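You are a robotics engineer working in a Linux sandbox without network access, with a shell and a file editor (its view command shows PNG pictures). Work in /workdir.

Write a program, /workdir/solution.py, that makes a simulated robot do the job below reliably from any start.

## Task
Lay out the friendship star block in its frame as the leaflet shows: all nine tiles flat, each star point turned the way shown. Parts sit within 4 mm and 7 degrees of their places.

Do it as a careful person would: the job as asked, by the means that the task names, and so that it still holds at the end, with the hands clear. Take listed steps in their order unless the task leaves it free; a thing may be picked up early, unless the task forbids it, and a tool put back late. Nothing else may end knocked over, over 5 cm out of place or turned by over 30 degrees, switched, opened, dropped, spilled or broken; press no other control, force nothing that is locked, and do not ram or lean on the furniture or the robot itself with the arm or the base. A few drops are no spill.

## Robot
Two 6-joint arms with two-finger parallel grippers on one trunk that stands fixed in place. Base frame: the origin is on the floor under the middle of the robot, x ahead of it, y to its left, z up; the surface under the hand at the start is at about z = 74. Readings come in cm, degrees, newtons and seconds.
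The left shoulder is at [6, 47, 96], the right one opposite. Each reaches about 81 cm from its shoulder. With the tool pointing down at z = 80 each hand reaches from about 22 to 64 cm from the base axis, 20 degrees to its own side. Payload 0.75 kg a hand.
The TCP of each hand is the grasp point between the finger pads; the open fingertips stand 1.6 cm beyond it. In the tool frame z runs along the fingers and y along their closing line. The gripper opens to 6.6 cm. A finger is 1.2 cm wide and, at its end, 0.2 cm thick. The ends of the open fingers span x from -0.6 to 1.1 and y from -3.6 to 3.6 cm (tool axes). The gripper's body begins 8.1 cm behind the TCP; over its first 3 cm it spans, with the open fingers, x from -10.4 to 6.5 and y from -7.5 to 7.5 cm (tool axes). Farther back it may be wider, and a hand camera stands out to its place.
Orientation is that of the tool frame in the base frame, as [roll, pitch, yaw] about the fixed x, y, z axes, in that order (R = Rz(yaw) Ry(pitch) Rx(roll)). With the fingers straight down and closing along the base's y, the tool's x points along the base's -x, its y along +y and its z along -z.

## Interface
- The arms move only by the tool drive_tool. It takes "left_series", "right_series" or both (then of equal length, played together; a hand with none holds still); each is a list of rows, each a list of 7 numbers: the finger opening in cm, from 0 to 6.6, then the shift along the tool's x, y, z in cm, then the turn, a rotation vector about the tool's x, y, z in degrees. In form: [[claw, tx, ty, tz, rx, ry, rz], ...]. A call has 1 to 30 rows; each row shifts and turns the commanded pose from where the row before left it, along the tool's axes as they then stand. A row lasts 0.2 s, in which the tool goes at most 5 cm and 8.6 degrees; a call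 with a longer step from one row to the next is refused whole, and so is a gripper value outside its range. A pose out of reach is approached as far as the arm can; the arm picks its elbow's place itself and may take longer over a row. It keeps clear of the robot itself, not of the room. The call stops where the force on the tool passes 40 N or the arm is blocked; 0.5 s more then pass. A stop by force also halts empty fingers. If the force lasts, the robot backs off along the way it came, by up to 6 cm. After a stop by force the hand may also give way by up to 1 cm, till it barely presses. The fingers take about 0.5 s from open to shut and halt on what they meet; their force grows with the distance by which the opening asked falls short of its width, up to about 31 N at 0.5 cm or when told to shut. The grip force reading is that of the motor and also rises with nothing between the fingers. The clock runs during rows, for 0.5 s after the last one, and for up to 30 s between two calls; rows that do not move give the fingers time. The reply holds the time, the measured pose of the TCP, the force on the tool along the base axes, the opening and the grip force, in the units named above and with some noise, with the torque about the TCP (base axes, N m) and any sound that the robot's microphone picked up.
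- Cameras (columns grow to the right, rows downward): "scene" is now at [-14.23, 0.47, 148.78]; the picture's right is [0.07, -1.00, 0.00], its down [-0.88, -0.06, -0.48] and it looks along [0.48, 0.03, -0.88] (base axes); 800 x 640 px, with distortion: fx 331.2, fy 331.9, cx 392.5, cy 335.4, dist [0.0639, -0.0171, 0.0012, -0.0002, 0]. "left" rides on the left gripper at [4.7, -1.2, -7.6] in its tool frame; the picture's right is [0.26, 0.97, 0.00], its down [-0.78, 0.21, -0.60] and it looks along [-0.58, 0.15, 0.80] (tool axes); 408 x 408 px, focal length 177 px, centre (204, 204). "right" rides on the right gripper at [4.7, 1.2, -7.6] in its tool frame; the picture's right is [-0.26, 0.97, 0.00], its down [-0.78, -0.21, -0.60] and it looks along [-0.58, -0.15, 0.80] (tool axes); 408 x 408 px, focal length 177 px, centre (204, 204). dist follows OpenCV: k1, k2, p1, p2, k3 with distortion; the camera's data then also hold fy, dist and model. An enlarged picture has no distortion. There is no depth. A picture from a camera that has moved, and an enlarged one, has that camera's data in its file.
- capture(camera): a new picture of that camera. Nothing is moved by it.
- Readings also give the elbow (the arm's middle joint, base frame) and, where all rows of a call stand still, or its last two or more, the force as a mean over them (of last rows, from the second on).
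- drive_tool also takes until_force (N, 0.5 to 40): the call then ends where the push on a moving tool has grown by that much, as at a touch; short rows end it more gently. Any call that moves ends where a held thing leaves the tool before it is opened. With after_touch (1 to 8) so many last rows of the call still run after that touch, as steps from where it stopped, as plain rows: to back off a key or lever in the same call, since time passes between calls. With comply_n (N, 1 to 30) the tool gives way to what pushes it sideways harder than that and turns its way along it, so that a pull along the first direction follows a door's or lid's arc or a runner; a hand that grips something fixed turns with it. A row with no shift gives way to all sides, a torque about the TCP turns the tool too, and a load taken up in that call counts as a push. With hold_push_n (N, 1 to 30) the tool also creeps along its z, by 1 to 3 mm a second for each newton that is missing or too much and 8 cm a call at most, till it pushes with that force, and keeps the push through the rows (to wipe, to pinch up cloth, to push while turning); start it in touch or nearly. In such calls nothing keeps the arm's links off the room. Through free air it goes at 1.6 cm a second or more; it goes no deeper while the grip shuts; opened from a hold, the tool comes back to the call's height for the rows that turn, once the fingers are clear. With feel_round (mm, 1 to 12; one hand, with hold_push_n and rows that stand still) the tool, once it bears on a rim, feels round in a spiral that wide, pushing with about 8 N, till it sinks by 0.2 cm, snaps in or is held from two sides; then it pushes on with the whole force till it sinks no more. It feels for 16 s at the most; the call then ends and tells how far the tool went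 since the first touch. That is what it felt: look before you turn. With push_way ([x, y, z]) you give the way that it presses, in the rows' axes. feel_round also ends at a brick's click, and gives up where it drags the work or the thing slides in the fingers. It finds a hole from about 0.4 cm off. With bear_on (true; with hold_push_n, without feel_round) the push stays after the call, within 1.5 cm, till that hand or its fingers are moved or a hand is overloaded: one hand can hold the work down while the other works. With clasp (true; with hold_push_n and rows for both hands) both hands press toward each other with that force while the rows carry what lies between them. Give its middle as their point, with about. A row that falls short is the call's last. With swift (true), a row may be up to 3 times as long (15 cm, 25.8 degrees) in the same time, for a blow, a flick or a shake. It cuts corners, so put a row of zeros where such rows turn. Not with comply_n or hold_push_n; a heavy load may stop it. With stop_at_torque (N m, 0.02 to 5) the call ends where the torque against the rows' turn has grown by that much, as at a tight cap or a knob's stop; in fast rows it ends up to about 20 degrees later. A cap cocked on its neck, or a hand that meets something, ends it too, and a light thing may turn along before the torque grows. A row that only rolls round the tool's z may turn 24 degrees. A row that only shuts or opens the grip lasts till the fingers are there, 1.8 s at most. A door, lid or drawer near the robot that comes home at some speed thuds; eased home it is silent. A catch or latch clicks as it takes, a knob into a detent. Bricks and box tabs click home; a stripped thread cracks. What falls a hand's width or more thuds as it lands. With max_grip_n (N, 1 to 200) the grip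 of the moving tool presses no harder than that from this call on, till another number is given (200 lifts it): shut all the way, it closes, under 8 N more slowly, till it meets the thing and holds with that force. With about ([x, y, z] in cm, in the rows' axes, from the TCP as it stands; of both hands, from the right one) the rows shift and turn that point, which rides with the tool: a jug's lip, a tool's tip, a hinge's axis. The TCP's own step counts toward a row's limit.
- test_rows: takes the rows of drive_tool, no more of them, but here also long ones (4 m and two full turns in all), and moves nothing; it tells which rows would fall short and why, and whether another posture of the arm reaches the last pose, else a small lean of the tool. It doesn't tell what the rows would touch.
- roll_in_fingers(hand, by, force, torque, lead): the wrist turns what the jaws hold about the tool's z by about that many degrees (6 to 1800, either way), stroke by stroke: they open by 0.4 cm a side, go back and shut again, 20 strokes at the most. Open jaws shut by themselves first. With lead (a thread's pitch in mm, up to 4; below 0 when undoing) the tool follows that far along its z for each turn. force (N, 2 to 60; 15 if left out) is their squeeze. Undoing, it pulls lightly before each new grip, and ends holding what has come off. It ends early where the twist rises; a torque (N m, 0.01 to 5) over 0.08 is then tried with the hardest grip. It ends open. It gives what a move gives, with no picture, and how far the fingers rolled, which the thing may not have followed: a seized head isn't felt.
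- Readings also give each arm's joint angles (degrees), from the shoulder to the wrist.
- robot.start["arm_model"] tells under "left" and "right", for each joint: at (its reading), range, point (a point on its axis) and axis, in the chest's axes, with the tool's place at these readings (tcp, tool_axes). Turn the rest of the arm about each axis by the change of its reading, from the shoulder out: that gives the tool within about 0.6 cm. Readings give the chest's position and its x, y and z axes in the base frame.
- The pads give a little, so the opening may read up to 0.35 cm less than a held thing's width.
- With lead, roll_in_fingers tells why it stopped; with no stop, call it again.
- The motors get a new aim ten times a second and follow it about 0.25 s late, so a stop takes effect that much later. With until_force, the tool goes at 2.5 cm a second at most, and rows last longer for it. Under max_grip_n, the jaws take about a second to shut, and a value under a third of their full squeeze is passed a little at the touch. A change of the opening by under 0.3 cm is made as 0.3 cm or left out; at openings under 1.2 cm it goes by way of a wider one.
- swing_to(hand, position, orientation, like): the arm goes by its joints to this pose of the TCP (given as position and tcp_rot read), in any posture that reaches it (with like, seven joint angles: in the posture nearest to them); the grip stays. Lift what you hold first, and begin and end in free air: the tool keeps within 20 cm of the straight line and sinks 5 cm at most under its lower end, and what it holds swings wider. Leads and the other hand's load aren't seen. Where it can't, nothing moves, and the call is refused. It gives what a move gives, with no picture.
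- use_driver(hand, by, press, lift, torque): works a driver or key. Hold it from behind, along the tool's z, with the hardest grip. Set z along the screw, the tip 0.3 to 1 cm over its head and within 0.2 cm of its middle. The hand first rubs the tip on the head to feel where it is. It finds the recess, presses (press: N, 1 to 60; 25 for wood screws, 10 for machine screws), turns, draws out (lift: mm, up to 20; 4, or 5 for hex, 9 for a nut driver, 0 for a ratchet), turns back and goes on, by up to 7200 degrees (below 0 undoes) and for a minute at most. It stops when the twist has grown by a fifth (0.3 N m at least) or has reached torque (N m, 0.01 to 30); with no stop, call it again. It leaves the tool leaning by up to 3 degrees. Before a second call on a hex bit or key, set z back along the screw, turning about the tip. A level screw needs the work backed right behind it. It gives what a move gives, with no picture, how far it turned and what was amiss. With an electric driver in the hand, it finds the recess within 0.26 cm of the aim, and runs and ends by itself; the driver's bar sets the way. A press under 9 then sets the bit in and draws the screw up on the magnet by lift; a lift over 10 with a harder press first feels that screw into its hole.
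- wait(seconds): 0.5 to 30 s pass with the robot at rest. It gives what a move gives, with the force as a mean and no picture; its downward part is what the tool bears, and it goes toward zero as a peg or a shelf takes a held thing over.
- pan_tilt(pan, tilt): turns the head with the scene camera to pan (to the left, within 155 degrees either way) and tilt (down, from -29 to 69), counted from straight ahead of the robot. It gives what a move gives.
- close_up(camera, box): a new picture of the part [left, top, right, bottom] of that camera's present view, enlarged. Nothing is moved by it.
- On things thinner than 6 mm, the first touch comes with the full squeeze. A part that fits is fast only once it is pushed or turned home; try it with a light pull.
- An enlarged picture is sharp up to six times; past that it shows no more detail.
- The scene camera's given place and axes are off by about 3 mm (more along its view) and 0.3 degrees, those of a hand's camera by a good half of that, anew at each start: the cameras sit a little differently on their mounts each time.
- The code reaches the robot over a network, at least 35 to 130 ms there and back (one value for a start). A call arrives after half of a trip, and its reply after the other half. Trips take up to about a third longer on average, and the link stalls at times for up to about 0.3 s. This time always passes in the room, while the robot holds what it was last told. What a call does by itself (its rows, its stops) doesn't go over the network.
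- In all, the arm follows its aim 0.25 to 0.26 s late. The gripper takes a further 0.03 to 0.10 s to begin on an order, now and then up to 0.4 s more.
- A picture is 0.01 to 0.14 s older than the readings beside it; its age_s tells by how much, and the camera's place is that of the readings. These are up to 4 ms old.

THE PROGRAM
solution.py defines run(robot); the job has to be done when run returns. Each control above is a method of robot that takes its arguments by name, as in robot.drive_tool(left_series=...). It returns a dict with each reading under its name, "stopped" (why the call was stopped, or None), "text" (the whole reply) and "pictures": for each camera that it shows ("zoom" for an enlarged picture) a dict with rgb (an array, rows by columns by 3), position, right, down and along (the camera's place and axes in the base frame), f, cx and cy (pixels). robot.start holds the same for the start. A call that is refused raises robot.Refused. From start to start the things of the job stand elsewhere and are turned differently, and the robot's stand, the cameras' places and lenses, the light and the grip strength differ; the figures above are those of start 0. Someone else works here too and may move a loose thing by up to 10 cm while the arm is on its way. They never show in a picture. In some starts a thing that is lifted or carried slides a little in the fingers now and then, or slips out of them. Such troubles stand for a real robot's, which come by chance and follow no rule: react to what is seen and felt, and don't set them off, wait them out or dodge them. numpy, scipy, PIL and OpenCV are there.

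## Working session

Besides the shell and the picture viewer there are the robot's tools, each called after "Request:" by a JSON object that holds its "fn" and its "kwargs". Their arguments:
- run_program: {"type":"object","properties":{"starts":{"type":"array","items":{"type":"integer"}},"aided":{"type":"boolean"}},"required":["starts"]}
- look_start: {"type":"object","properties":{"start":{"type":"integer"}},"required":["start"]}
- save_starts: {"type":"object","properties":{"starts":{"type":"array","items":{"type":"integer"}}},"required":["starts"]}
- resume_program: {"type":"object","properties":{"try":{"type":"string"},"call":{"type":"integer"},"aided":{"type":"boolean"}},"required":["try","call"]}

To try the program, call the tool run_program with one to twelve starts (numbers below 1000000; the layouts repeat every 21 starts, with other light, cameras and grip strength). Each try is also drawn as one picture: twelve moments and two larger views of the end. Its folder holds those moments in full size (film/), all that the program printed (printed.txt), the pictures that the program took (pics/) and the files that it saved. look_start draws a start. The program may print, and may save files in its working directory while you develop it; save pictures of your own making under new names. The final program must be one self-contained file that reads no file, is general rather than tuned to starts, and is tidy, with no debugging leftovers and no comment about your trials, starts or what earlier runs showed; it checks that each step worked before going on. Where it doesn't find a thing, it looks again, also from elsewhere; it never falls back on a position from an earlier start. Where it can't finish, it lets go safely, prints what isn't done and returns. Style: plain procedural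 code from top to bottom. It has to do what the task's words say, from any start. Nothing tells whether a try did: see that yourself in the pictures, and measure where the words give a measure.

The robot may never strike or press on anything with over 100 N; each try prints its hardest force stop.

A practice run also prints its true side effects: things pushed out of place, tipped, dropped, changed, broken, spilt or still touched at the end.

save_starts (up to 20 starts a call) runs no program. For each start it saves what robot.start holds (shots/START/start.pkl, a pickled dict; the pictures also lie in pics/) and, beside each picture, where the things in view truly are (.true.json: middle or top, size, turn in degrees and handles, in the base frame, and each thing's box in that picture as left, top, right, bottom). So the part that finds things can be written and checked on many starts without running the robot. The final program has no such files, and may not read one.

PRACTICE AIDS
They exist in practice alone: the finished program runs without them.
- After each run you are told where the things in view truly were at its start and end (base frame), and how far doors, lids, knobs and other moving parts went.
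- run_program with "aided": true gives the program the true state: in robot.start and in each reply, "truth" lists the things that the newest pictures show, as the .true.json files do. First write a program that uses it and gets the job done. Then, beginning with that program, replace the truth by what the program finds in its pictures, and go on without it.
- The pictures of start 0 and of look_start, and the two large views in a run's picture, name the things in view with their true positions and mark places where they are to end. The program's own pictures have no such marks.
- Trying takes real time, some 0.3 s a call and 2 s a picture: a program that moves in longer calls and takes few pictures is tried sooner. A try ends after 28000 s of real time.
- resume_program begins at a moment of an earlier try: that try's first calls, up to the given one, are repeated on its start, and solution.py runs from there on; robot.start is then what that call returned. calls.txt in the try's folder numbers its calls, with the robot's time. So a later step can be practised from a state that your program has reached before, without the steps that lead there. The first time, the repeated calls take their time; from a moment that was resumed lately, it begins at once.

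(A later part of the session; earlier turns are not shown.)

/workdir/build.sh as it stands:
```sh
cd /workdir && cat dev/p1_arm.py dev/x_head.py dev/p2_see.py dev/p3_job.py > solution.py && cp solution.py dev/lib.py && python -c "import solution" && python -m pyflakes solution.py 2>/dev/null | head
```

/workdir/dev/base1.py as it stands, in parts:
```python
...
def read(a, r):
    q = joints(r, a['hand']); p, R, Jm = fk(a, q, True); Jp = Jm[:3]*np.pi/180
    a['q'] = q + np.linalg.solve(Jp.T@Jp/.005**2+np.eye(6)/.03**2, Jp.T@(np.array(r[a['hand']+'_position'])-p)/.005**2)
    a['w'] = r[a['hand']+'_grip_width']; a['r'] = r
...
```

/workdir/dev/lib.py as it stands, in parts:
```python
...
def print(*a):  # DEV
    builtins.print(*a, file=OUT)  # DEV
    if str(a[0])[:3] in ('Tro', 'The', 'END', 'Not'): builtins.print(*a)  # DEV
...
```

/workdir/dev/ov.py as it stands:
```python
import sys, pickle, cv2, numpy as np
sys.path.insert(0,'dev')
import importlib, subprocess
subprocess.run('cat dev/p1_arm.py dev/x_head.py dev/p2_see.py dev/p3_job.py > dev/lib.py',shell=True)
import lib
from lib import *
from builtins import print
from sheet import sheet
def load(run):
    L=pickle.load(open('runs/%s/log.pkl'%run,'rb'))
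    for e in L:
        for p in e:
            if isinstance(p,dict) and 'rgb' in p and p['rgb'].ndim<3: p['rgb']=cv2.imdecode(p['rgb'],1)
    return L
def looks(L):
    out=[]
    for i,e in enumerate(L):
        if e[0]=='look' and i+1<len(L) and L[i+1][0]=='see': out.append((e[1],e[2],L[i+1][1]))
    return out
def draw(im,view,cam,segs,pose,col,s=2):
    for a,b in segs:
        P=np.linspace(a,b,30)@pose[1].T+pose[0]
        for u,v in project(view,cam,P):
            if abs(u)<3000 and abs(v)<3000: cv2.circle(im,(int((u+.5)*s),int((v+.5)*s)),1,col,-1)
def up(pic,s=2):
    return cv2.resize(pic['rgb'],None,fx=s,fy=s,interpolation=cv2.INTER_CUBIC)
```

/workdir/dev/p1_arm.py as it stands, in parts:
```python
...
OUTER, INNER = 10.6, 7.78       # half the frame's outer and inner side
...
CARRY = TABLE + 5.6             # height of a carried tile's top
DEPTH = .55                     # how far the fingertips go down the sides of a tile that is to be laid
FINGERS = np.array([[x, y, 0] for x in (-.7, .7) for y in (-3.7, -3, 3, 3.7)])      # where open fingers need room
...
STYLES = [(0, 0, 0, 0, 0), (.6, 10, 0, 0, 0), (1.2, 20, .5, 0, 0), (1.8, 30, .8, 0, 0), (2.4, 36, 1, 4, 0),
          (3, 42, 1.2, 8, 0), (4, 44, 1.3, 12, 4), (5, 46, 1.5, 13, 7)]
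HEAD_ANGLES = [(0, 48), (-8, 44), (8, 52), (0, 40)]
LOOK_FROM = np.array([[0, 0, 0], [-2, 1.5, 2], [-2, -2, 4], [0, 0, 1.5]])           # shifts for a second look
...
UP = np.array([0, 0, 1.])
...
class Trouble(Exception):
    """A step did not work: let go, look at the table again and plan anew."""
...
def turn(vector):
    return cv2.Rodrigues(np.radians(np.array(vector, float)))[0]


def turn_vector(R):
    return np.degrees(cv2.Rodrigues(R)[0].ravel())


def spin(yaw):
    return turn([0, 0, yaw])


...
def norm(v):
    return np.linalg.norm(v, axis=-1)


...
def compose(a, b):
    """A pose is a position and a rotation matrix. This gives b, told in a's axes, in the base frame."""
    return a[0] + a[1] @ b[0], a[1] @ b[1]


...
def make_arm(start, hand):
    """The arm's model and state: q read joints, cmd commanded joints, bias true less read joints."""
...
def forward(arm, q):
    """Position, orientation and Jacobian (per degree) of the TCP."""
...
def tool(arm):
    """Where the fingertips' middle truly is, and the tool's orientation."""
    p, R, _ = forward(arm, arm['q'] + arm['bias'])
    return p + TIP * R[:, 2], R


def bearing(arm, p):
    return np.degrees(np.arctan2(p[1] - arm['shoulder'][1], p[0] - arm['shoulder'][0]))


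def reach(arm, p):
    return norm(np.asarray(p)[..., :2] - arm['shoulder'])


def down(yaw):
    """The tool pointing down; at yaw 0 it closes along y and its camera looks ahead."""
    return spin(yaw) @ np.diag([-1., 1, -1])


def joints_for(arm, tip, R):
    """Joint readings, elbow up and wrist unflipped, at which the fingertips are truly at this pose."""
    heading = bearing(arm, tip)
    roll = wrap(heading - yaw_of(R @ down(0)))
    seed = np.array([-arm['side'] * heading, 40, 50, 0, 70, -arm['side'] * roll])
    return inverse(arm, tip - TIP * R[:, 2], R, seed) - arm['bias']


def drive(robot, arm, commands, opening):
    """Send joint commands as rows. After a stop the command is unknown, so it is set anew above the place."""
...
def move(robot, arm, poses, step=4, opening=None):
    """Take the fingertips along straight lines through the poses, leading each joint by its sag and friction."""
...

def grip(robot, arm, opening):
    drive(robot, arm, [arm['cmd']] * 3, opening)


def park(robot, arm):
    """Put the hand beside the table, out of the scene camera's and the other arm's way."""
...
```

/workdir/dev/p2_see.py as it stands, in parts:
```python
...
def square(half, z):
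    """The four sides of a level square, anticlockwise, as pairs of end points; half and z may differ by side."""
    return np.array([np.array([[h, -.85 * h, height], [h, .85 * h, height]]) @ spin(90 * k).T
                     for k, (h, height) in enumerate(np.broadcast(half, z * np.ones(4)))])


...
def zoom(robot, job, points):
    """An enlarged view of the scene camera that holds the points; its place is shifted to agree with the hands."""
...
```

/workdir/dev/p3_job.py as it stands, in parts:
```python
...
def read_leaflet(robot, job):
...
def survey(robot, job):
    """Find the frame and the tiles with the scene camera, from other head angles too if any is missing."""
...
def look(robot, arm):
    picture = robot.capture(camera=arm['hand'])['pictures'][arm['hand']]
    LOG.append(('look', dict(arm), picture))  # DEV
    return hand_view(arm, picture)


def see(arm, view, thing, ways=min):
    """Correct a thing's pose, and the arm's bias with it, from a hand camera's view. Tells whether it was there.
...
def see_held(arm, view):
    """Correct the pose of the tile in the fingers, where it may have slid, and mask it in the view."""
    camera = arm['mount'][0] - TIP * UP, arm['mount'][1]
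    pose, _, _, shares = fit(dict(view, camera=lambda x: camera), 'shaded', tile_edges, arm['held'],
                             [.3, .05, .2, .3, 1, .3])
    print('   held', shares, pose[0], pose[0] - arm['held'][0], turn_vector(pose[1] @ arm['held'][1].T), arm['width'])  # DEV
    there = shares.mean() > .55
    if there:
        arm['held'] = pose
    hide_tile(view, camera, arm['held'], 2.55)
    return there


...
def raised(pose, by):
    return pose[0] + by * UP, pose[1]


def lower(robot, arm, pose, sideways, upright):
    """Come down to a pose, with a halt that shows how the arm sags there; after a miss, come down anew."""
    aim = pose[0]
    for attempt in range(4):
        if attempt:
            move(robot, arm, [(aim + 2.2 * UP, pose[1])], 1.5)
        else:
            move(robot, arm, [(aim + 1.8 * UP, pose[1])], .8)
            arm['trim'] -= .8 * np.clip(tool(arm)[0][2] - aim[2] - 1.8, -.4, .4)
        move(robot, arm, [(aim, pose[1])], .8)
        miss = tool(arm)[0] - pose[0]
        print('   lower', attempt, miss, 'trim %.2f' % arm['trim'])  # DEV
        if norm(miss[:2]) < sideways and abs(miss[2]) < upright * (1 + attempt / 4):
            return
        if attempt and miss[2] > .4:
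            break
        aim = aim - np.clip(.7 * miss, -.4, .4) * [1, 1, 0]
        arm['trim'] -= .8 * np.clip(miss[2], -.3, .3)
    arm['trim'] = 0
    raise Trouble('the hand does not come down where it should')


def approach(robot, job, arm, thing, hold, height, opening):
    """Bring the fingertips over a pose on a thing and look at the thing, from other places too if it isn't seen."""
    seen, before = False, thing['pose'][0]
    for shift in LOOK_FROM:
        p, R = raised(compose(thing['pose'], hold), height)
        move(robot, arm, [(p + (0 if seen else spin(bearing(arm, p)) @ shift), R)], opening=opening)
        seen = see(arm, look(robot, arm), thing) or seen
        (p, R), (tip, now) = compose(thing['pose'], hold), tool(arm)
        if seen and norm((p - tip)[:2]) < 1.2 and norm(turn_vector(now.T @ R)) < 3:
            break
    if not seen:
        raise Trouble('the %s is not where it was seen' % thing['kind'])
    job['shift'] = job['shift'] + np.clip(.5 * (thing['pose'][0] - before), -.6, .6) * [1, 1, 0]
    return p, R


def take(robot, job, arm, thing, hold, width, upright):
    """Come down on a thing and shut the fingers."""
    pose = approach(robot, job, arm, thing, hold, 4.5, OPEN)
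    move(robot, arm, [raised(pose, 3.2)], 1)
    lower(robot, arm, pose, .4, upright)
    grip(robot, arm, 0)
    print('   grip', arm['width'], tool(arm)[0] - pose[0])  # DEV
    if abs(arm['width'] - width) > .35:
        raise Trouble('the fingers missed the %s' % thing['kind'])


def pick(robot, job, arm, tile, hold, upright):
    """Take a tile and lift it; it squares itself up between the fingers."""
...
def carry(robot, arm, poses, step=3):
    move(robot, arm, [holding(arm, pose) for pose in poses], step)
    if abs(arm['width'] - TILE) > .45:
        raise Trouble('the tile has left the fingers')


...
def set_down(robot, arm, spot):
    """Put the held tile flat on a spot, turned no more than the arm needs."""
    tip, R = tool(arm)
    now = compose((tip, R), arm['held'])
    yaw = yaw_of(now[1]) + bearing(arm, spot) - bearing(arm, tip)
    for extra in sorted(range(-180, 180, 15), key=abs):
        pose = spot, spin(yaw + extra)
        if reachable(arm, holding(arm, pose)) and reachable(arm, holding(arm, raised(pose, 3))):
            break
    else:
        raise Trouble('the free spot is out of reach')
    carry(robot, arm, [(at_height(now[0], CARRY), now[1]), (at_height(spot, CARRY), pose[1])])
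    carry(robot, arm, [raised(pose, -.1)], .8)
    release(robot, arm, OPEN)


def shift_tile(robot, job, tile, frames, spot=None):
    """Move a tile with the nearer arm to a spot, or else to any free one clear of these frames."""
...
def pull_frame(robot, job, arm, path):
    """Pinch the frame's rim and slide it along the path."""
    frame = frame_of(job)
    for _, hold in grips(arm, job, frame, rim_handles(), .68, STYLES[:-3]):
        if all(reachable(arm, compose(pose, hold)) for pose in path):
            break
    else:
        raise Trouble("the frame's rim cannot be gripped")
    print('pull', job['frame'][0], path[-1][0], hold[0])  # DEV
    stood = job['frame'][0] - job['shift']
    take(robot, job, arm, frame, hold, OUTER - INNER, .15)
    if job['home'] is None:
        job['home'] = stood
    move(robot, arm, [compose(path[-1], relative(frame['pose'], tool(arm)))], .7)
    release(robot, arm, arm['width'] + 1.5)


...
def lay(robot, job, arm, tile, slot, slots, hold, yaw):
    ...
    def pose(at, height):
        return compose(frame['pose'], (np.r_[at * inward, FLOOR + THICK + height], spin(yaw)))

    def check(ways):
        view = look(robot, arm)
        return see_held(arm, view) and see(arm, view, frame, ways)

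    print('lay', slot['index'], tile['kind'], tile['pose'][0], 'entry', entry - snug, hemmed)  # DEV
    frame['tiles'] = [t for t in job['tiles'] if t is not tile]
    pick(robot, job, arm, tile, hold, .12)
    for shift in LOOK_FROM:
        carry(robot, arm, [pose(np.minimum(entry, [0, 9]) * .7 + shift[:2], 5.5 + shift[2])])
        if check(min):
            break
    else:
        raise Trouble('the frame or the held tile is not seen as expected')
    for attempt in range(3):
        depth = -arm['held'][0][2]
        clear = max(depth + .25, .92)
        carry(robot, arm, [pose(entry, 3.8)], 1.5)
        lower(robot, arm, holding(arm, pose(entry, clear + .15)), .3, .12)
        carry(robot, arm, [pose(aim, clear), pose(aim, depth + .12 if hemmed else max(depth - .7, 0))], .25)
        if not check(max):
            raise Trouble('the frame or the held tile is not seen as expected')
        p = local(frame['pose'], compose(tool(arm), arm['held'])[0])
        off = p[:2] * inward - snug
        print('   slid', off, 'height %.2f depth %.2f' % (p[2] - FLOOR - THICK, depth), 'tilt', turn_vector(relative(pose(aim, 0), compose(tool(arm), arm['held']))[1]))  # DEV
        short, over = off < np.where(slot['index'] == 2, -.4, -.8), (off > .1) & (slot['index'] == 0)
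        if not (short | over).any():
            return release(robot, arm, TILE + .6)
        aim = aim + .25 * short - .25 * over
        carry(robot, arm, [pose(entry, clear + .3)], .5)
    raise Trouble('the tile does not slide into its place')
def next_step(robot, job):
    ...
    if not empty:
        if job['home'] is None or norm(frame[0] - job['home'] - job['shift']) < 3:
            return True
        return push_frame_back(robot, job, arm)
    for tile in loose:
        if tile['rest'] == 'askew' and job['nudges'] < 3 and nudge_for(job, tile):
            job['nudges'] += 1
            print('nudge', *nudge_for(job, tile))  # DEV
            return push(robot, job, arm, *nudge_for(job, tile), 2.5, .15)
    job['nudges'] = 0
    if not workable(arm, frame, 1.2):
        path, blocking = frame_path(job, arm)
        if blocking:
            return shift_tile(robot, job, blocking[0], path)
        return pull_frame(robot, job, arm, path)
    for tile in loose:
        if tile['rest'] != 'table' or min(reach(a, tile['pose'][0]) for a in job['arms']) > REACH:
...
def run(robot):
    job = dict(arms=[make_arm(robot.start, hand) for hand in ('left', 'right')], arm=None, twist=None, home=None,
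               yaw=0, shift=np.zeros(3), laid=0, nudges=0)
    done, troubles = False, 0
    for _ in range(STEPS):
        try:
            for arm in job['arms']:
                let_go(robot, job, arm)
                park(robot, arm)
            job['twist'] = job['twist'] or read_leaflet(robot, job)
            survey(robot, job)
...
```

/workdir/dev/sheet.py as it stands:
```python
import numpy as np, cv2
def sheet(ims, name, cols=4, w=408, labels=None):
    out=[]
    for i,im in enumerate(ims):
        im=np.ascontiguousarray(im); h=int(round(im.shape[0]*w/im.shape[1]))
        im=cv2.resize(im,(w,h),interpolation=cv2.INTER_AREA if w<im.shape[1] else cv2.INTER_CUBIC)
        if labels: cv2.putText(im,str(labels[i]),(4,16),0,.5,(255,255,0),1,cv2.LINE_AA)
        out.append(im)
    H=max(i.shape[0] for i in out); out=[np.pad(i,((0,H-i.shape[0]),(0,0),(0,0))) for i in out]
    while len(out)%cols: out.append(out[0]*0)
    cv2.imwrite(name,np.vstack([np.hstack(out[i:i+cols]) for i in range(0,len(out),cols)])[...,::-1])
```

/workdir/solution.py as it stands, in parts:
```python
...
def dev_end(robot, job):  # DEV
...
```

```bash
cd /workdir && cat > dev/t22.py <<'EOF'
from ov import *
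L=load(sys.argv[1])
M=[e for e in L if e[0]=='move']
# find runs of retries: step 1.5 followed by .8 repeated
i=0
while i<len(M)-5:
    if [m[7] for m in M[i:i+6]]==[.8,.8,1.5,.8,1.5,.8]:
        print('--')
        for m in M[i-1:i+8]:
            _,h,q0,qt,lead,cmd,q,step=m
            print(step,'dq',qt-q0,'lead',lead.round(1),'cmd-q',cmd-q,'err',q-qt)
        i+=8
    i+=1
EOF
python dev/t22.py 013_start7; python dev/t22.py 013_start8; for s in 15 1 6 7 9 16 2 3 4 5 8; do f=runs/013_start$s/log.txt; echo $s $(for k in 0 1 2 3; do grep -c "lower $k" $f; done); done
```

```text
--
1 dq [-0.04  0.72  0.99  0.3  -2.31  0.11] lead [ 0.3  1.   1.   1.  -1.   0.3] cmd-q [ 0.07 -0.98  0.14 -0.1  -0.55  0.43] err [ 0.02  0.42 -0.14  0.3   0.45 -0.41]
0.8 dq [-0.02  0.97  0.15  0.02 -1.82 -0.02] lead [ 0.1  1.   1.  -0.3 -1.   0.8] cmd-q [ 0.03 -0.81 -0.08 -0.04 -0.54  0.07] err [ 0.01  0.25  0.08 -0.02  0.44  0.12]
0.8 dq [-0.01  1.35 -0.3   0.36 -1.78 -0.58] lead [ 0.1  1.  -1.   1.  -1.  -1. ] cmd-q [ 0.02 -0.8  -0.59  0.06 -0.27 -0.03] err [-0.    0.24 -0.41  0.14  0.17 -0.42]
1.5 dq [-0.03 -2.45  0.94 -0.53  1.47  0.93] lead [-0.1 -1.   1.  -1.   1.   1. ] cmd-q [-0.1  -2.67  0.44 -0.23 -0.54  0.38] err [ 0.06  0.03 -0.44  0.03  0.74 -0.13]
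0.8 dq [-0.06  2.3   0.14  0.47 -2.72 -0.54] lead [-0.7  1.   0.9  1.  -1.  -1. ] cmd-q [-0.21 -0.56 -0.71 -0.04 -0.31  0.21] err [ 0.01  0.    0.64  0.24  0.21 -0.66]
1.5 dq [-0.05 -1.62 -2.27 -0.99  2.97  1.66] lead [-1. -1. -1. -1.  1.  1.] cmd-q [-0.18 -2.3  -1.24  0.12 -0.27  0.31] err [-0.1  -0.35  0.24 -0.32  0.47 -0.06]
0.8 dq [ 0.1   2.65 -0.49  0.79 -2.47 -0.59] lead [ 0.1  1.  -1.   1.  -1.  -1. ] cmd-q [ 0.13 -0.36 -1.38  0.5  -0.28 -0.54] err [-0.12 -0.2   0.38 -0.3   0.18  0.09]
1.5 dq [ 0.26 -4.57  0.55 -1.03  3.88  1.55] lead [ 1.  -1.   0.7 -1.   1.   1. ] cmd-q [ 0.15 -2.47 -0.68  0.17 -0.21  0.2 ] err [ 0.13 -0.18  0.52 -0.37  0.41  0.05]
3 dq [-11.3  -25.44  50.13  13.21 -23.84 -16.11] lead [-1. -1.  1.  1. -1. -1.] cmd-q [-0.11 -2.25  0.25  0.01 -0.27  0.14] err [-0.17  0.05 -0.25  0.19  0.17 -0.59]
--
1 dq [-0.53  2.07 -2.48 -0.39  0.04 -0.5 ] lead [-1.  1. -1. -1.  1. -1.] cmd-q [-0.44 -0.8  -1.2  -0.06  0.12 -0.35] err [ 0.16  0.32  0.2  -0.14  0.08 -0.1 ]
0.8 dq [-0.16  0.88  0.23  0.14 -1.7   0.1 ] lead [-1.   1.   0.5  0.6 -1.  -0.1] cmd-q [-0.41 -0.81 -0.13  0.15 -0.31  0.06] err [ 0.13  0.33 -0.12 -0.02  0.21 -0.2 ]
0.8 dq [-0.13  1.15  0.36  0.02 -1.93  0.19] lead [-1.   1.   1.   0.9 -1.   1. ] cmd-q [-0.39 -0.83 -0.23  0.1  -0.23  0.04] err [0.11 0.34 0.23 0.08 0.13 0.21]
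1.5 dq [-0.2  -1.92 -1.89 -0.08  3.11 -0.3 ] lead [-1. -1. -1. -0.  1. -1.] cmd-q [-0.38 -2.5  -0.74 -0.08 -0.15 -0.45] err [ 0.1   0.22 -0.26  0.08  0.35 -0.  ]
0.8 dq [-0.1   1.76  0.73 -0.08 -2.79  0.  ] lead [-1.   1.   1.  -0.9 -1.  -1. ] cmd-q [-0.34 -0.7   0.27 -0.08 -0.45 -0.45] err [ 0.06  0.22 -0.27 -0.11  0.35 -0.  ]
1.5 dq [-0.   -2.29  0.45  0.11  1.52  0.06] lead [-1.  -1.   1.   0.3  1.  -0.6] cmd-q [-0.28 -2.7   0.36 -0.03 -0.15 -0.06] err [-0.    0.43 -0.36  0.09  0.35 -0.26]
0.8 dq [ 0.    1.58  0.76 -0.09 -2.77  0.25] lead [-1.   1.   1.  -0.7 -1.   1. ] cmd-q [-0.23 -0.88  0.36 -0.03 -0.58  0.3 ] err [-0.04  0.4  -0.36 -0.12  0.48 -0.05]
1.5 dq [ 0.04 -3.48 -1.42  0.    4.89  0.03] lead [-0.5 -1.  -1.  -0.1  1.   1. ] cmd-q [-0.11 -2.47 -0.9  -0.02 -0.18  0.08] err [-0.04  0.2  -0.1  -0.    0.38  0.17]
3 dq [-14.63 -27.85  47.32   0.16 -20.19  -8.19] lead [-1. -1.  1.  1. -1. -1.] cmd-q [-0.21 -2.2   0.39  0.05 -0.23 -0.44] err [-0.07  0.35 -0.39  0.14  0.13 -0.01]
--
1 dq [-0.59 -0.07  1.99 -0.25 -2.47 -0.48] lead [-1.  -0.6  1.  -1.  -1.  -1. ] cmd-q [-0.3  -2.26  1.18 -0.22 -0.78 -0.23] err [ 0.02  0.36 -1.18  0.02  0.68 -0.22]
0.8 dq [-0.02  0.83  1.62 -0.02 -2.31  0.22] lead [-1.  1.  1. -1. -1.  1.] cmd-q [-0.3  -0.78  0.14 -0.02  0.02  0.47] err [ 0.02  0.3  -0.14 -0.18 -0.12 -0.22]
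0.8 dq [-0.02  1.29  0.41  0.18 -1.75  0.22] lead [-1.  1.  1.  1. -1.  1.] cmd-q [-0.31 -0.98  0.25  0.27 -0.67 -0.03] err [ 0.03  0.5  -0.25 -0.07  0.57  0.28]
1.5 dq [-0.03 -2.12 -1.21  0.07  2.51 -0.28] lead [-1. -1. -1.  1.  1. -1.] cmd-q [-0.33 -2.93  0.11 -0.03 -0.56 -0.23] err [ 0.05  0.66 -1.11  0.23  0.76 -0.22]
0.8 dq [-0.05  1.33  1.55 -0.23 -3.19  0.22] lead [-1.  1.  1. -1. -1.  1.] cmd-q [-0.3  -1.08  0.87 -0.22 -0.66  0.37] err [ 0.02  0.6  -0.87  0.02  0.56 -0.12]
1.5 dq [-0.04 -2.92  1.37 -0.02  1.27  0.1 ] lead [-1. -1.  1. -1.  1.  1.] cmd-q [-0.31 -2.93  0.65 -0.12 -0.59  0.25] err [ 0.03  0.66 -0.65 -0.08  0.79  0.  ]
0.8 dq [-0.03  1.35  1.05  0.08 -3.21 -0.  ] lead [-1.  1.  1. -0. -1.  1.] cmd-q [-0.26 -1.06  0.11  0.06 -0.33  0.15] err [-0.02  0.58 -0.11 -0.06  0.23  0.1 ]
1.5 dq [ 0.07 -2.37 -1.2   0.06  2.88 -0.05] lead [-0.5 -1.  -1.   0.7  1.   0.3] cmd-q [-0.11 -2.28 -1.25  0.09  0.25 -0.13] err [-0.03  0.    0.25  0.05 -0.05  0.15]
0.8 dq [ 0.03  1.98  0.22 -0.05 -2.4  -0.15] lead [-0.2  1.   0.4  0.1 -1.  -1. ] cmd-q [-0.05 -0.36 -0.62 -0.02  0.28 -0.4 ] err [-0.02 -0.12  0.34  0.05 -0.38 -0.05]
--
1.5 dq [ 0.05  2.15  0.04  0.36 -1.92 -0.54] lead [-0.3  1.   1.   1.  -1.  -1. ] cmd-q [-0.08 -0.11 -0.41  0.14  0.   -0.39] err [-0.02 -0.31  0.39  0.06 -0.1  -0.06]
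0.8 dq [ 0.02  1.28 -0.11 -0.05 -1.15  0.04] lead [-0.2  1.  -0.6  0.4 -1.  -0.6] cmd-q [-0.02 -0.05 -0.94  0.04  0.06 -0.25] err [-0.03 -0.37  0.16  0.04 -0.16 -0.04]
0.8 dq [ 0.03  2.56  0.26 -0.02 -2.45  0.  ] lead [ 0.1  1.   0.8  0.1 -1.  -0.4] cmd-q [ 0.04 -0.3  -0.48  0.03 -0.23 -0.25] err [-0.01 -0.11  0.39 -0.01  0.13 -0.  ]
1.5 dq [ 0.02 -2.19 -1.52 -0.02  3.31  0.06] lead [ 0.2 -1.  -1.   0.   1.  -0. ] cmd-q [ 0.08 -1.6  -1.46  0.05  0.2  -0.05] err [-0.01 -0.37  0.46 -0.05  0.   -0.06]
0.8 dq [ 0.01  2.75  0.04  0.07 -2.89  0.02] lead [ 0.4  1.  -0.7  0.7 -1.   0.3] cmd-q [ 0.11 -0.2  -0.86  0.04  0.13  0.01] err [ 0.   -0.22 -0.    0.1  -0.23 -0.02]
1.5 dq [-0.03 -2.4   0.31 -0.12  2.54  0.02] lead [ 0.2 -1.   1.  -0.6  1.   0.5] cmd-q [ 0.05 -1.62 -0.61 -0.27  0.46  0.08] err [-0.   -0.33  0.61  0.14 -0.26 -0.02]
0.8 dq [ 0.    2.74 -0.13 -0.12 -2.63 -0.02] lead [ 0.2  1.  -1.  -1.  -1.   0.4] cmd-q [-0.01 -0.38 -0.83 -0.   -0.57  0.  ] err [ 0.05 -0.04 -0.17 -0.2   0.47  0.02]
0.25 dq [-2.22  0.37  0.31  0.18 -0.92 -2.18] lead [-1.  1.  1.  1. -1. -1.] cmd-q [-0.92 -0.09 -0.45  0.17  0.06 -0.53] err [ 0.64 -0.32  0.45  0.03 -0.16  0.08]
1.5 dq [ 0.   -4.47 -1.05 -0.05  5.52  0.1 ] lead [-1.  -1.  -1.   0.   1.  -0.3] cmd-q [-0.21 -1.6  -1.16  0.04  0.21 -0.01] err [-0.07 -0.35  0.16 -0.03 -0.01 -0.2 ]
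--
1.5 dq [ 0.67  4.46 -4.44  0.77  0.05  0.37] lead [ 1.   1.  -1.   1.   0.1  1. ] cmd-q [ 0.22 -0.04 -1.77  0.39  0.41 -0.18] err [ 0.06 -0.41  0.77 -0.19 -0.35  0.43]
0.8 dq [-0.06  1.29 -0.47  0.19 -0.83 -0.43] lead [ 0.4  1.  -1.   1.  -1.  -1. ] cmd-q [ 0.01 -0.33 -1.18  0.28  0.24 -0.68] err [ 0.1  -0.12  0.18 -0.08 -0.34  0.23]
0.8 dq [-0.1   1.82  0.21  0.08 -1.76 -0.22] lead [-0.6  1.   0.4  1.  -1.  -1. ] cmd-q [-0.26  0.   -0.77  0.18  0.04 -0.47] err [ 0.09 -0.45  0.48  0.02 -0.14  0.02]
1.5 dq [-0.16 -1.48 -1.25 -0.02  2.84 -0.1 ] lead [-1.  -1.  -1.   0.8  1.  -1. ] cmd-q [-0.4  -1.9  -1.16  0.15  0.14 -0.55] err [ 0.12 -0.2   0.16  0.    0.06  0.1 ]
0.8 dq [-0.12  2.37  0.37 -0.01 -2.76 -0.09] lead [-1.   1.   1.   0.7 -1.  -1. ] cmd-q [-0.42 -0.29 -0.39  0.13 -0.03 -0.34] err [ 0.14 -0.15  0.39  0.01 -0.07 -0.11]
1.5 dq [-0.2  -2.03 -1.23 -0.01  3.09  0.05] lead [-1.  -1.  -1.   0.6  1.  -0.4] cmd-q [-0.45 -1.75 -1.47  0.08  0.17 -0.19] err [ 0.17 -0.35  0.47  0.03  0.03 -0.05]
0.8 dq [-0.17  2.5   0.09 -0.04 -2.74  0.05] lead [-1.   1.  -0.4  0.2 -1.   0.1] cmd-q [-0.42 -0.   -0.83  0.    0.13  0.09] err [ 0.14 -0.44  0.12  0.03 -0.23 -0.15]
1.5 dq [-0.16 -1.88  0.15 -0.03  2.28  0.13] lead [-1.  -1.   0.3 -0.1  1.   1. ] cmd-q [-0.27 -1.7  -0.73  0.07  0.43  0.38] err [-0.01 -0.4   0.4  -0.1  -0.23 -0.13]
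0.8 dq [ 0.01  2.58  0.11  0.1  -2.47  0.13] lead [-0.9  1.   0.3  1.  -1.   1. ] cmd-q [-0.26 -0.33 -0.78  0.19 -0.23 -0.12] err [ 0.01 -0.11  0.43  0.01  0.13  0.37]
--
1.5 dq [ 0.87  4.41 -4.48  0.23  0.15  0.69] lead [ 1.   1.  -1.   0.8  1.   1. ] cmd-q [ 0.12  0.12 -1.78  0.29  0.23 -0.06] err [ 0.16 -0.57  0.78 -0.12 -0.03  0.31]
0.8 dq [-0.16  1.45 -0.49  0.12 -1.14 -0.31] lead [-0.6  1.  -1.   1.  -1.  -1. ] cmd-q [-0.33 -0.16 -1.21  0.12 -0.12 -0.56] err [ 0.16 -0.28  0.21  0.08  0.02  0.11]
0.8 dq [-0.16  1.95  0.15 -0.08 -2.05 -0.1 ] lead [-1.  1. -0.  0. -1. -1.] cmd-q [-0.39 -0.09 -0.49 -0.16 -0.18 -0.25] err [ 0.11 -0.35 -0.01  0.17  0.08 -0.2 ]
1.5 dq [-0.24 -1.85 -0.23 -0.17  2.36  0.07] lead [-1. -1. -1. -1.  1. -0.] cmd-q [-0.48 -1.79 -1.19  0.15  0.16 -0.14] err [ 0.2  -0.31  0.19 -0.35  0.04  0.03]
0.8 dq [-0.2   2.5   0.3   0.34 -2.73 -0.03] lead [-1.   1.   1.   1.  -1.  -0.3] cmd-q [-0.51  0.09 -0.86  0.24  0.15 -0.33] err [ 0.23 -0.53  0.86 -0.04 -0.25  0.13]
1.5 dq [-0.29 -1.38 -2.26  0.04  3.57 -0.2 ] lead [-1. -1. -1.  1.  1. -1.] cmd-q [-0.52 -1.59 -1.68  0.22  0.44 -0.55] err [ 0.24 -0.52  0.68 -0.02 -0.24  0.1 ]
0.8 dq [-0.24  2.68 -0.15  0.02 -2.46 -0.09] lead [-1.  1. -1.  1. -1. -1.] cmd-q [-0.47 -0.03 -1.22  0.03 -0.03 -0.14] err [ 0.19 -0.42  0.22  0.17 -0.07 -0.31]
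0.25 dq [-1.8  -0.03  1.35 -0.16 -1.06 -1.3 ] lead [-1.   0.8  1.  -0.9 -1.  -1. ] cmd-q [-1.18 -0.44 -0.43 -0.35  0.36 -0.44] err [ 0.9  -0.17  0.43  0.17 -0.46 -0.  ]
1.5 dq [ 0.   -3.98 -1.14 -0.    5.12  0.  ] lead [-1. -1. -1. -1.  1. -1.] cmd-q [-0.26 -1.59 -1.49  0.11  0.39 -0.43] err [-0.02 -0.5   0.49 -0.31 -0.19 -0.  ]
15 34 8 1 1
1 44 8 2 0
6 37 9 3 1
7 32 7 3 1
9 30 6 1 0
16 29 4 0 0
2 29 8 0 0
3 28 5 4 0
4 30 6 3 1
5 29 3 0 0
8 33 6 3 1
```

```bash
cd /workdir && grep -c "see .* True" runs/013_*/log.txt | tr '\n' ' '; echo; grep "see .* False" runs/013_*/log.txt | cut -c1-150; grep -h slid runs/013_*/log.txt | awk '{print}' | python -c "
import sys,re,numpy as np
R=np.array([[float(x) for x in re.findall(r'-?\d+\.\d*',l)] for l in sys.stdin])
np.set_printoptions(precision=2,suppress=True)
print(len(R)); print(np.percentile(R,[0,5,25,50,75,95,100],axis=0))"; grep -h "^survey" runs/013_*/log.txt | awk '{for(i=1;i<=NF;i++) if($i ~ /^s0\./) print $i}' | sort | uniq -c | head -30; grep -h "^survey" runs/013_*/log.txt | python -c "
import sys,re,collections
c=collections.Counter(re.match(r'survey \[.*?\] \[.*?\] \S+ (\d+)',l).group(1) for l in sys.stdin); print(c)"; ls runs/013_start1/pics | grep -c scene.png; grep -c pan_tilt runs/013_*/calls.txt
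```

```text
runs/013_start1/log.txt:51 runs/013_start15/log.txt:43 runs/013_start16/log.txt:39 runs/013_start17/log.txt:6 runs/013_start2/log.txt:40 runs/013_start3/log.txt:37 runs/013_start4/log.txt:39 runs/013_start5/log.txt:38 runs/013_start6/log.txt:46 runs/013_start7/log.txt:42 runs/013_start8/log.txt:42 runs/013_start9/log.txt:39 
runs/013_start1/log.txt:   see point False [0.5  0.83 0.39 0.89 0.78] [ 0.08  0.09 -0.  ] 0.3 bias [-0.01 -0.14 -0.02  1.92  1.03  1.93]
runs/013_start1/log.txt:   see point False [0.72 0.5  0.44 0.5  0.67] [ 1.98 -0.49  0.  ] -0.0 bias [ 0.12 -0.27  0.07  0.15  1.4  -0.33]
runs/013_start1/log.txt:   see point False [0.31 0.17 0.61 0.56 0.17] [ 0.89 -1.95  0.  ] 0.0 bias [-0.18 -0.19  0.1  -1.56  1.43  0.22]
runs/013_start1/log.txt:   see point False [0.28 0.56 0.78 0.44 0.72] [ 3.28 -0.57  0.  ] -0.1 bias [ 0.18 -0.35  0.18  0.86  2.56 -0.41]
runs/013_start1/log.txt:   see point False [0.67 0.28 0.22 0.61 0.44] [ 2.07 -0.32  0.  ] -0.1 bias [ 0.13 -0.15  0.13  0.29  1.48 -0.33]
runs/013_start1/log.txt:   see corner False [0.17 1.   0.5  0.94 0.67] [ 0.39 -0.09 -0.25] 0.3 bias [ 0.07 -0.29  0.01  1.28 -0.84  3.06]
runs/013_start1/log.txt:   see corner False [0.22 0.83 0.28 0.94 0.44] [ 0.54 -0.02 -0.22] 0.3 bias [ 0.06 -0.29  0.03  1.27 -0.8   3.01]
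runs/013_start1/log.txt:   see corner False [0.22 1.   0.5  1.  ] [ 0.08 -0.05 -0.2 ] 0.4 bias [ 0.04 -0.29 -0.02  1.29 -0.78  2.98]
runs/013_start16/log.txt:   see corner False [1.   0.44 0.22 1.   1.  ] [ 0.03 -0.09 -0.  ] 0.1 bias [ 0.23 -0.34 -0.15 -0.34 -1.26 -0.79]
runs/013_start16/log.txt:   see frame False [0.   0.   0.65 1.   0.   0.   0.   0.  ] [-0.12 -0.13  0.  ] -0.3 bias [-0.14  0.02 -0.14  0.5   0.41 -0.
runs/013_start3/log.txt:   see frame False [0.   0.   0.44 0.97 0.   0.   0.   0.  ] [ 0.04 -0.12  0.  ] -0.3 bias [ 0.31  0.08 -0.15 -0.71 -1.41 -0.8
runs/013_start3/log.txt:   see frame False [0.   0.   0.48 1.   0.   0.   0.   0.  ] [-0.19 -0.07 -0.  ] -0.6 bias [ 0.28  0.08 -0.13 -0.76 -1.4  -1. 
runs/013_start5/log.txt:   see frame False [0.36 0.   0.68 0.   1.   0.   0.18 0.  ] [ 0.36 -0.04  0.  ] 0.2 bias [ 0.1  -0.07  0.1   0.73  1.81 -2.02
runs/013_start5/log.txt:   see frame False [0.72 0.14 0.58 0.   0.66 0.14 0.32 0.  ] [ 0.58 -1.83  0.  ] 0.5 bias [-0.08 -0.14  0.18 -0.8   2.58 -1.18
runs/013_start5/log.txt:   see frame False [0.9  0.   0.62 0.   0.69 0.   0.24 0.  ] [ 0.46 -0.05  0.  ] 0.2 bias [ 0.1  -0.07  0.09  0.96  1.51 -2.  
runs/013_start5/log.txt:   see frame False [0.72 0.   0.7  0.   0.93 0.   0.18 0.  ] [ 0.61 -0.07  0.  ] 0.1 bias [ 0.14  0.01  0.13  0.56  1.33 -1.71
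runs/013_start6/log.txt:   see point False [0.67 0.33 0.17 0.61 0.67] [ 1.36  1.   -0.  ] -0.3 bias [ 0.06 -0.16  0.15  0.75  1.84  0.15]
runs/013_start6/log.txt:   see point False [0.56 0.67 0.39 0.5  0.61] [-0.51  1.06 -0.  ] 0.1 bias [-0.09 -0.06  0.   -0.01  0.58  0.79]
runs/013_start6/log.txt:   see point False [0.   0.33 0.   0.2  0.  ] [-0.43  1.79  0.  ] 0.1 bias [-0.15 -0.03  0.06 -0.89  0.96  0.99]
runs/013_start6/log.txt:   see point False [0.33 0.28 0.33 0.28 0.56] [1.26 1.06 0.  ] -0.0 bias [ 0.02 -0.07  0.18  0.64  1.79  0.33]
97
[[-0.72 -0.8   0.02  0.42 -0.76 -0.77 -0.71]
 [-0.6  -0.65  0.05  0.49 -0.48 -0.5  -0.31]
 [-0.44 -0.43  0.19  0.57 -0.22 -0.21  0.11]
 [-0.2  -0.11  0.64  0.62  0.05 -0.05  0.34]
 [-0.08 -0.08  0.82  0.68  0.24  0.17  0.49]
 [-0.04 -0.05  0.98  0.76  0.4   0.34  0.8 ]
 [ 0.01  0.    1.2   0.81  0.61  0.61  1.04]]
      1 s0.57
      1 s0.71
      2 s0.75
      3 s0.79
      1 s0.80
      2 s0.81
      4 s0.82
      2 s0.83
      2 s0.84
      8 s0.85
      3 s0.86
     14 s0.87
     18 s0.88
     22 s0.89
     21 s0.90
     32 s0.91
     19 s0.92
      8 s0.93
      1 s0.94
Counter({'9': 278})
2
runs/013_start1/calls.txt:1
runs/013_start15/calls.txt:1
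runs/013_start16/calls.txt:1
runs/013_start17/calls.txt:1
runs/013_start2/calls.txt:1
runs/013_start3/calls.txt:1
runs/013_start4/calls.txt:1
runs/013_start5/calls.txt:1
runs/013_start6/calls.txt:1
runs/013_start7/calls.txt:1
runs/013_start8/calls.txt:1
runs/013_start9/calls.txt:1
```

```bash
cd /workdir && python - <<'EOF'
def sub(path, old, new):
    s = open(path).read()
    assert s.count(old) == 1, (path, old, s.count(old))
    open(path, 'w').write(s.replace(old, new))
def subdef(path, name, nxt, new):
    s = open(path).read()
    a, b = s.index('def %s(' % name), s.index('def %s(' % nxt)
    open(path, 'w').write(s[:a] + new.strip('\n') + '\n\n\n' + s[b:])
p1, p2, p3 = 'dev/p1_arm.py', 'dev/p2_see.py', 'dev/p3_job.py'
sub(p1, "DEPTH = .55 ", "DEPTH = .66 ")
sub(p1, """          (3, 42, 1.2, 8, 0), (4, 44, 1.3, 12, 4), (5, 46, 1.5, 13, 7)]""", """          (3, 42, 1.2, 8, 0), (4, 44, 1.3, 12, 4), (5, 46, 1.5, 13, 7)]""")
sub(p1, """def grip(robot, arm, opening):""", '''def sink(robot, arm, by):
    """Go a little farther down, with all joints led as they are."""
    arm['trim'] -= by
    drive(robot, arm, [arm['cmd'] - by * np.linalg.inv(forward(arm, arm['q'])[2])[:, 2]], arm['opening'])


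def grip(robot, arm, opening):''')
subdef(p3, 'lower', 'approach', '''
def lower(robot, arm, pose, sideways, upright):
    """Come down to a pose, with halts that show how the arm sags there; after a miss, come down anew."""
    aim = pose[0]
    for attempt in range(4):
        trim = arm['trim']
        move(robot, arm, [(aim + 1.8 * UP, pose[1])], 1.5 if attempt else .8)
        if not attempt:
            trim = arm['trim'] = trim - .7 * np.clip(tool(arm)[0][2] - aim[2] - 1.8, -.4, .4)
        move(robot, arm, [(aim + .15 * UP, pose[1])], .8)
        miss = tool(arm)[0] - pose[0]
        print('   lower', attempt, miss, 'trim %.2f' % arm['trim'])  # DEV
        for _ in range(3):
            if upright / 2 < miss[2] < .7 and norm(miss[:2]) < sideways + .1:
                sink(robot, arm, .8 * miss[2])
                miss = tool(arm)[0] - pose[0]
                print('      sank', miss)  # DEV
        if norm(miss[:2]) < sideways + attempt / 15 and abs(miss[2]) < upright + attempt / 20:
            return
        if attempt and miss[2] > .7:
            break
        aim = aim - np.clip(.4 * miss, -.3, .3) * [1, 1, 0]
        arm['trim'] = trim - .6 * np.clip(miss[2], -.3, .3)
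    arm['trim'] = 0
    raise Trouble('the hand does not come down where it should')
''')
subdef(p3, 'approach', 'take', '''
def approach(robot, job, arm, thing, hold, height, opening):
    """Bring the fingertips over a pose on a thing and look at the thing, from other places too if it isn't seen.

    If the hand camera misses it again where the scene camera has just shown it anew, the latter is trusted."""
    seen, before = False, thing['pose'][0]
    for shift in LOOK_FROM:
        p, R = raised(compose(thing['pose'], hold), height)
        move(robot, arm, [(p + (0 if seen else spin(bearing(arm, p)) @ shift), R)], opening=opening)
        seen = see(arm, look(robot, arm), thing) or seen
        (p, R), (tip, now) = compose(thing['pose'], hold), tool(arm)
        if seen and norm((p - tip)[:2]) < 1.2 and norm(turn_vector(now.T @ R)) < 3:
            break
    if not seen and norm(before - job['missed']) > .5:
        job['missed'] = before
        raise Trouble('the %s is not where it was seen' % thing['kind'])
    job['shift'] = job['shift'] + np.clip(.5 * (thing['pose'][0] - before), -.6, .6) * [1, 1, 0]
    return p, R
''')
sub(p3, "shift=np.zeros(3), laid=0", "shift=np.zeros(3), missed=np.zeros(3), laid=0")
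sub(p3, "there = shares.mean() > .55\n", "there = np.sort(shares)[-3:].mean() > .75\n")
sub(p3, """        view = look(robot, arm)
        return see_held(arm, view) and see(arm, view, frame, ways)
""", """        view = look(robot, arm)
        return see_held(arm, view), see(arm, view, frame, ways)
""")
sub(p3, """    for shift in LOOK_FROM:
        carry(robot, arm, [pose(np.minimum(entry, [0, 9]) * .7 + shift[:2], 5.5 + shift[2])])
        if check(min):
            break
    else:
        raise Trouble('the frame or the held tile is not seen as expected')
""", """    seen = np.zeros(2, bool)
    for shift in LOOK_FROM:
        carry(robot, arm, [pose(np.minimum(entry, [0, 9]) * .7 + shift[:2], 5.5 + shift[2])])
        seen |= check(min)
        if seen.all():
            break
    if not seen[1]:
        doubt(job, frame)
""")
sub(p3, """        if not check(max):
            raise Trouble('the frame or the held tile is not seen as expected')
""", """        check(max)
""")
sub(p3, """    if not seen and norm(before - job['missed']) > .5:
        job['missed'] = before
        raise Trouble('the %s is not where it was seen' % thing['kind'])
""", """    if not seen:
        doubt(job, thing)
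""")
sub(p3, """ from other places too if it isn't seen.

    If the hand camera misses it again where the scene camera has just shown it anew, the latter is trusted.\"\"\"""", """ from other places too if it isn't seen.\"\"\"""")
sub(p3, "def approach(", '''def doubt(job, thing):
    """The hand camera misses a thing: start anew, unless the scene camera has now shown it twice at this place."""
    if norm(thing['pose'][0] - job['missed']) > .7:
        job['missed'] = thing['pose'][0]
        raise Trouble('the %s is not where it was seen' % thing['kind'])


def approach(''')
sub(p3, "pick(robot, job, arm, tile, hold, .12)", "pick(robot, job, arm, tile, hold, .16)")
sub(p3, "clear + .15)), .3, .12)", "clear + .1)), .35, .22)")
sub(p3, "OUTER - INNER, .15)", "OUTER - INNER, .18)")
sub(p3, "2.5, .15)", "2.5, .18)")
sub(p3, """    carry(robot, arm, [raised(pose, -.1)], .8)
""", """    see_held(arm, look(robot, arm))  # DEV
    carry(robot, arm, [raised(pose, -.1)], .8)
""")
sub(p3, """    grip(robot, arm, 0)
""", """    if abs(hold[1][2, 2]) < .85: look(robot, arm); zoom(robot, job, square(8, 0).reshape(-1, 3) + thing['pose'][0])  # DEV
    grip(robot, arm, 0)
    if abs(hold[1][2, 2]) < .85: look(robot, arm)  # DEV
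""")
EOF
sh build.sh
cat > /tmp/exp.py <<'EOF'


def run(robot):
    job = dict(arms=[make_arm(robot.start, hand) for hand in ('left', 'right')], arm=None, twist=None, home=None,
               yaw=0, shift=np.zeros(3), missed=np.zeros(3), laid=0, nudges=0)
    for arm in job['arms']:
        park(robot, arm)
    job['twist'] = read_leaflet(robot, job)
    survey(robot, job)
    arm = job['arms'][0]
    for d in (72.5, 73, 73.5, 74, 74.5, 75):
        tip = np.array([6 + d, 47, 74.8]); R = turn([0, -46, 0]) @ down(0)
        q = joints_for(arm, tip, R)
        p, R0, _ = forward(arm, arm['cmd']); p1, R1, _ = forward(arm, q)
        r = robot.test_rows(left_series=[[6.6, *map(float, R0.T @ (p1 - p)), *map(float, turn_vector(R0.T @ R1))]])
        builtins.print(d, q, r['text'][:300])
    tile = max(job['tiles'], key=lambda t: min(reach(a, t['pose'][0]) for a in job['arms']))
    try:
        shift_tile(robot, job, tile, [job['frame']])
    except Trouble as t:
        print('Trouble', t)
    dev_end(robot, job)
EOF
cat /tmp/exp.py >> solution.py
```

```text
(no output)
```

Request:
{"fn": "run_program", "kwargs": {"starts": [17], "aided": true}}

```text
start 17: the program ran to its end; ended at 19 s after 22 calls; force stops 0; side effects: none; picture: runs/014_start17/film.png
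truly, at the start (base frame, cm): block frame middle [57.9, -14.8, 74.8], turned 88.0 degrees; corner tile middle [33.2, 11.2, 74.8], turned 123.0 degrees; star point tile middle [33.2, -29.2, 74.8], turned 33.0 degrees; corner tile middle [56.6, -39.6, 74.8], turned 40.0 degrees; star point tile middle [40.1, -8.9, 74.8], turned -104.0 degrees; centre tile middle [47.0, 26.7, 74.8], turned -16.0 degrees; star point tile middle [43.6, -35.1, 74.8], turned 119.0 degrees; corner tile middle [47.7, -48.3, 74.8], turned 141.0 degrees; star point tile middle [56.1, 15.1, 74.8], turned 59.0 degrees; corner tile middle [67.3, 10.5, 74.8], turned 14.0 degrees
truly, at the end (base frame, cm): block frame middle [57.9, -14.8, 74.8], turned 88.0 degrees; corner tile middle [33.2, 11.2, 74.8], turned 123.0 degrees; star point tile middle [33.2, -29.2, 74.8], turned 33.0 degrees; corner tile middle [56.6, -39.6, 74.8], turned 40.0 degrees; star point tile middle [40.1, -8.9, 74.8], turned -104.0 degrees; centre tile middle [47.0, 26.7, 74.8], turned -16.0 degrees; star point tile middle [43.6, -35.1, 74.8], turned 119.0 degrees; corner tile middle [47.7, -48.3, 74.8], turned 141.0 degrees; star point tile middle [56.1, 15.1, 74.8], turned 59.0 degrees; corner tile middle [69.1, 10.4, 74.8], turned -5.0 degrees; star block leaflet middle [81.9, -17.3, 87.3], turned -90.0 degrees
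72.5 [-0.02 66.22 49.12 -0.   18.71 -0.04] every row is in reach
73 [-0.02 67.65 46.11 -0.   20.29 -0.04] every row is in reach
73.5 [-0.02 69.23 42.82 -0.   22.   -0.04] every row is in reach
74 [-0.02 70.99 39.16 -0.   23.9  -0.04] left hand would fall short: row 1 (row 1: joint 2 at its end (1 is at the shoulder); short by 0.4 cm and 0.0 degrees; no clear posture reaches the last pose from here; it does with the tool turned by [0.0, -15.0, 0.0] degrees about the base axes)
74.5 [-0.02 73.02 34.95 -0.   26.08 -0.04] left hand would fall short: row 1 (row 1: joint 2 at its end (1 is at the shoulder); short by 0.9 cm and 1.0 degrees; no clear posture reaches the last pose from here)
75 [-0.02 75.51 29.83 -0.   28.72 -0.04] left hand would fall short: row 1 (row 1: joint 2 at its end (1 is at the shoulder); short by 1.5 cm and 1.0 degrees; no clear posture reaches the last pose from here)
Trouble the fingers missed the corner
END laid 0
```

```bash
cd /workdir && cat runs/014_start17/log.txt | cut -c1-200; cat > dev/t23.py <<'EOF'
from ov import *
L=load(sys.argv[1])
ls=[e for e in L if e[0]=='look']
zs=[e for e in L if e[0]=='zoom']
ims=[up(l[2]) for l in ls[-3:]]+[cv2.resize(zs[-1][1]['rgb'],(816,653))]
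sheet(ims,'/tmp/a.png',2,816)
EOF
python dev/t23.py 014_start17
```

```text
calibrated left [ 4.52 -1.05 -7.53] [1. 1. 1. 1.] [-0.07 -0.01  0.01  0.04] 6.59
calibrated right [ 4.61  1.31 -7.67] [1. 1. 1. 1.] [ 0.18  0.03 -0.12 -0.05] 6.59
star {1: np.float64(0.9695639666534012), -1: np.float64(0.85756194979818)}
survey [0. 0.] [ 57.72 -14.66] -2.0 9 
shift left corner [66.96 10.75 75.6 ] to [58.  26.  75.6] cost 4.5
   see corner True [1.   1.   0.72 1.   0.33] [-0.2   0.16  0.  ] -0.1 bias [ 0.    0.18  0.11 -0.51  0.83  0.66]
   lower 0 [-0.04  0.12  0.1 ] trim -0.04
   grip 0.0 [ 0.07 -0.02  0.18]
Trouble the fingers missed the corner
END laid 0
```

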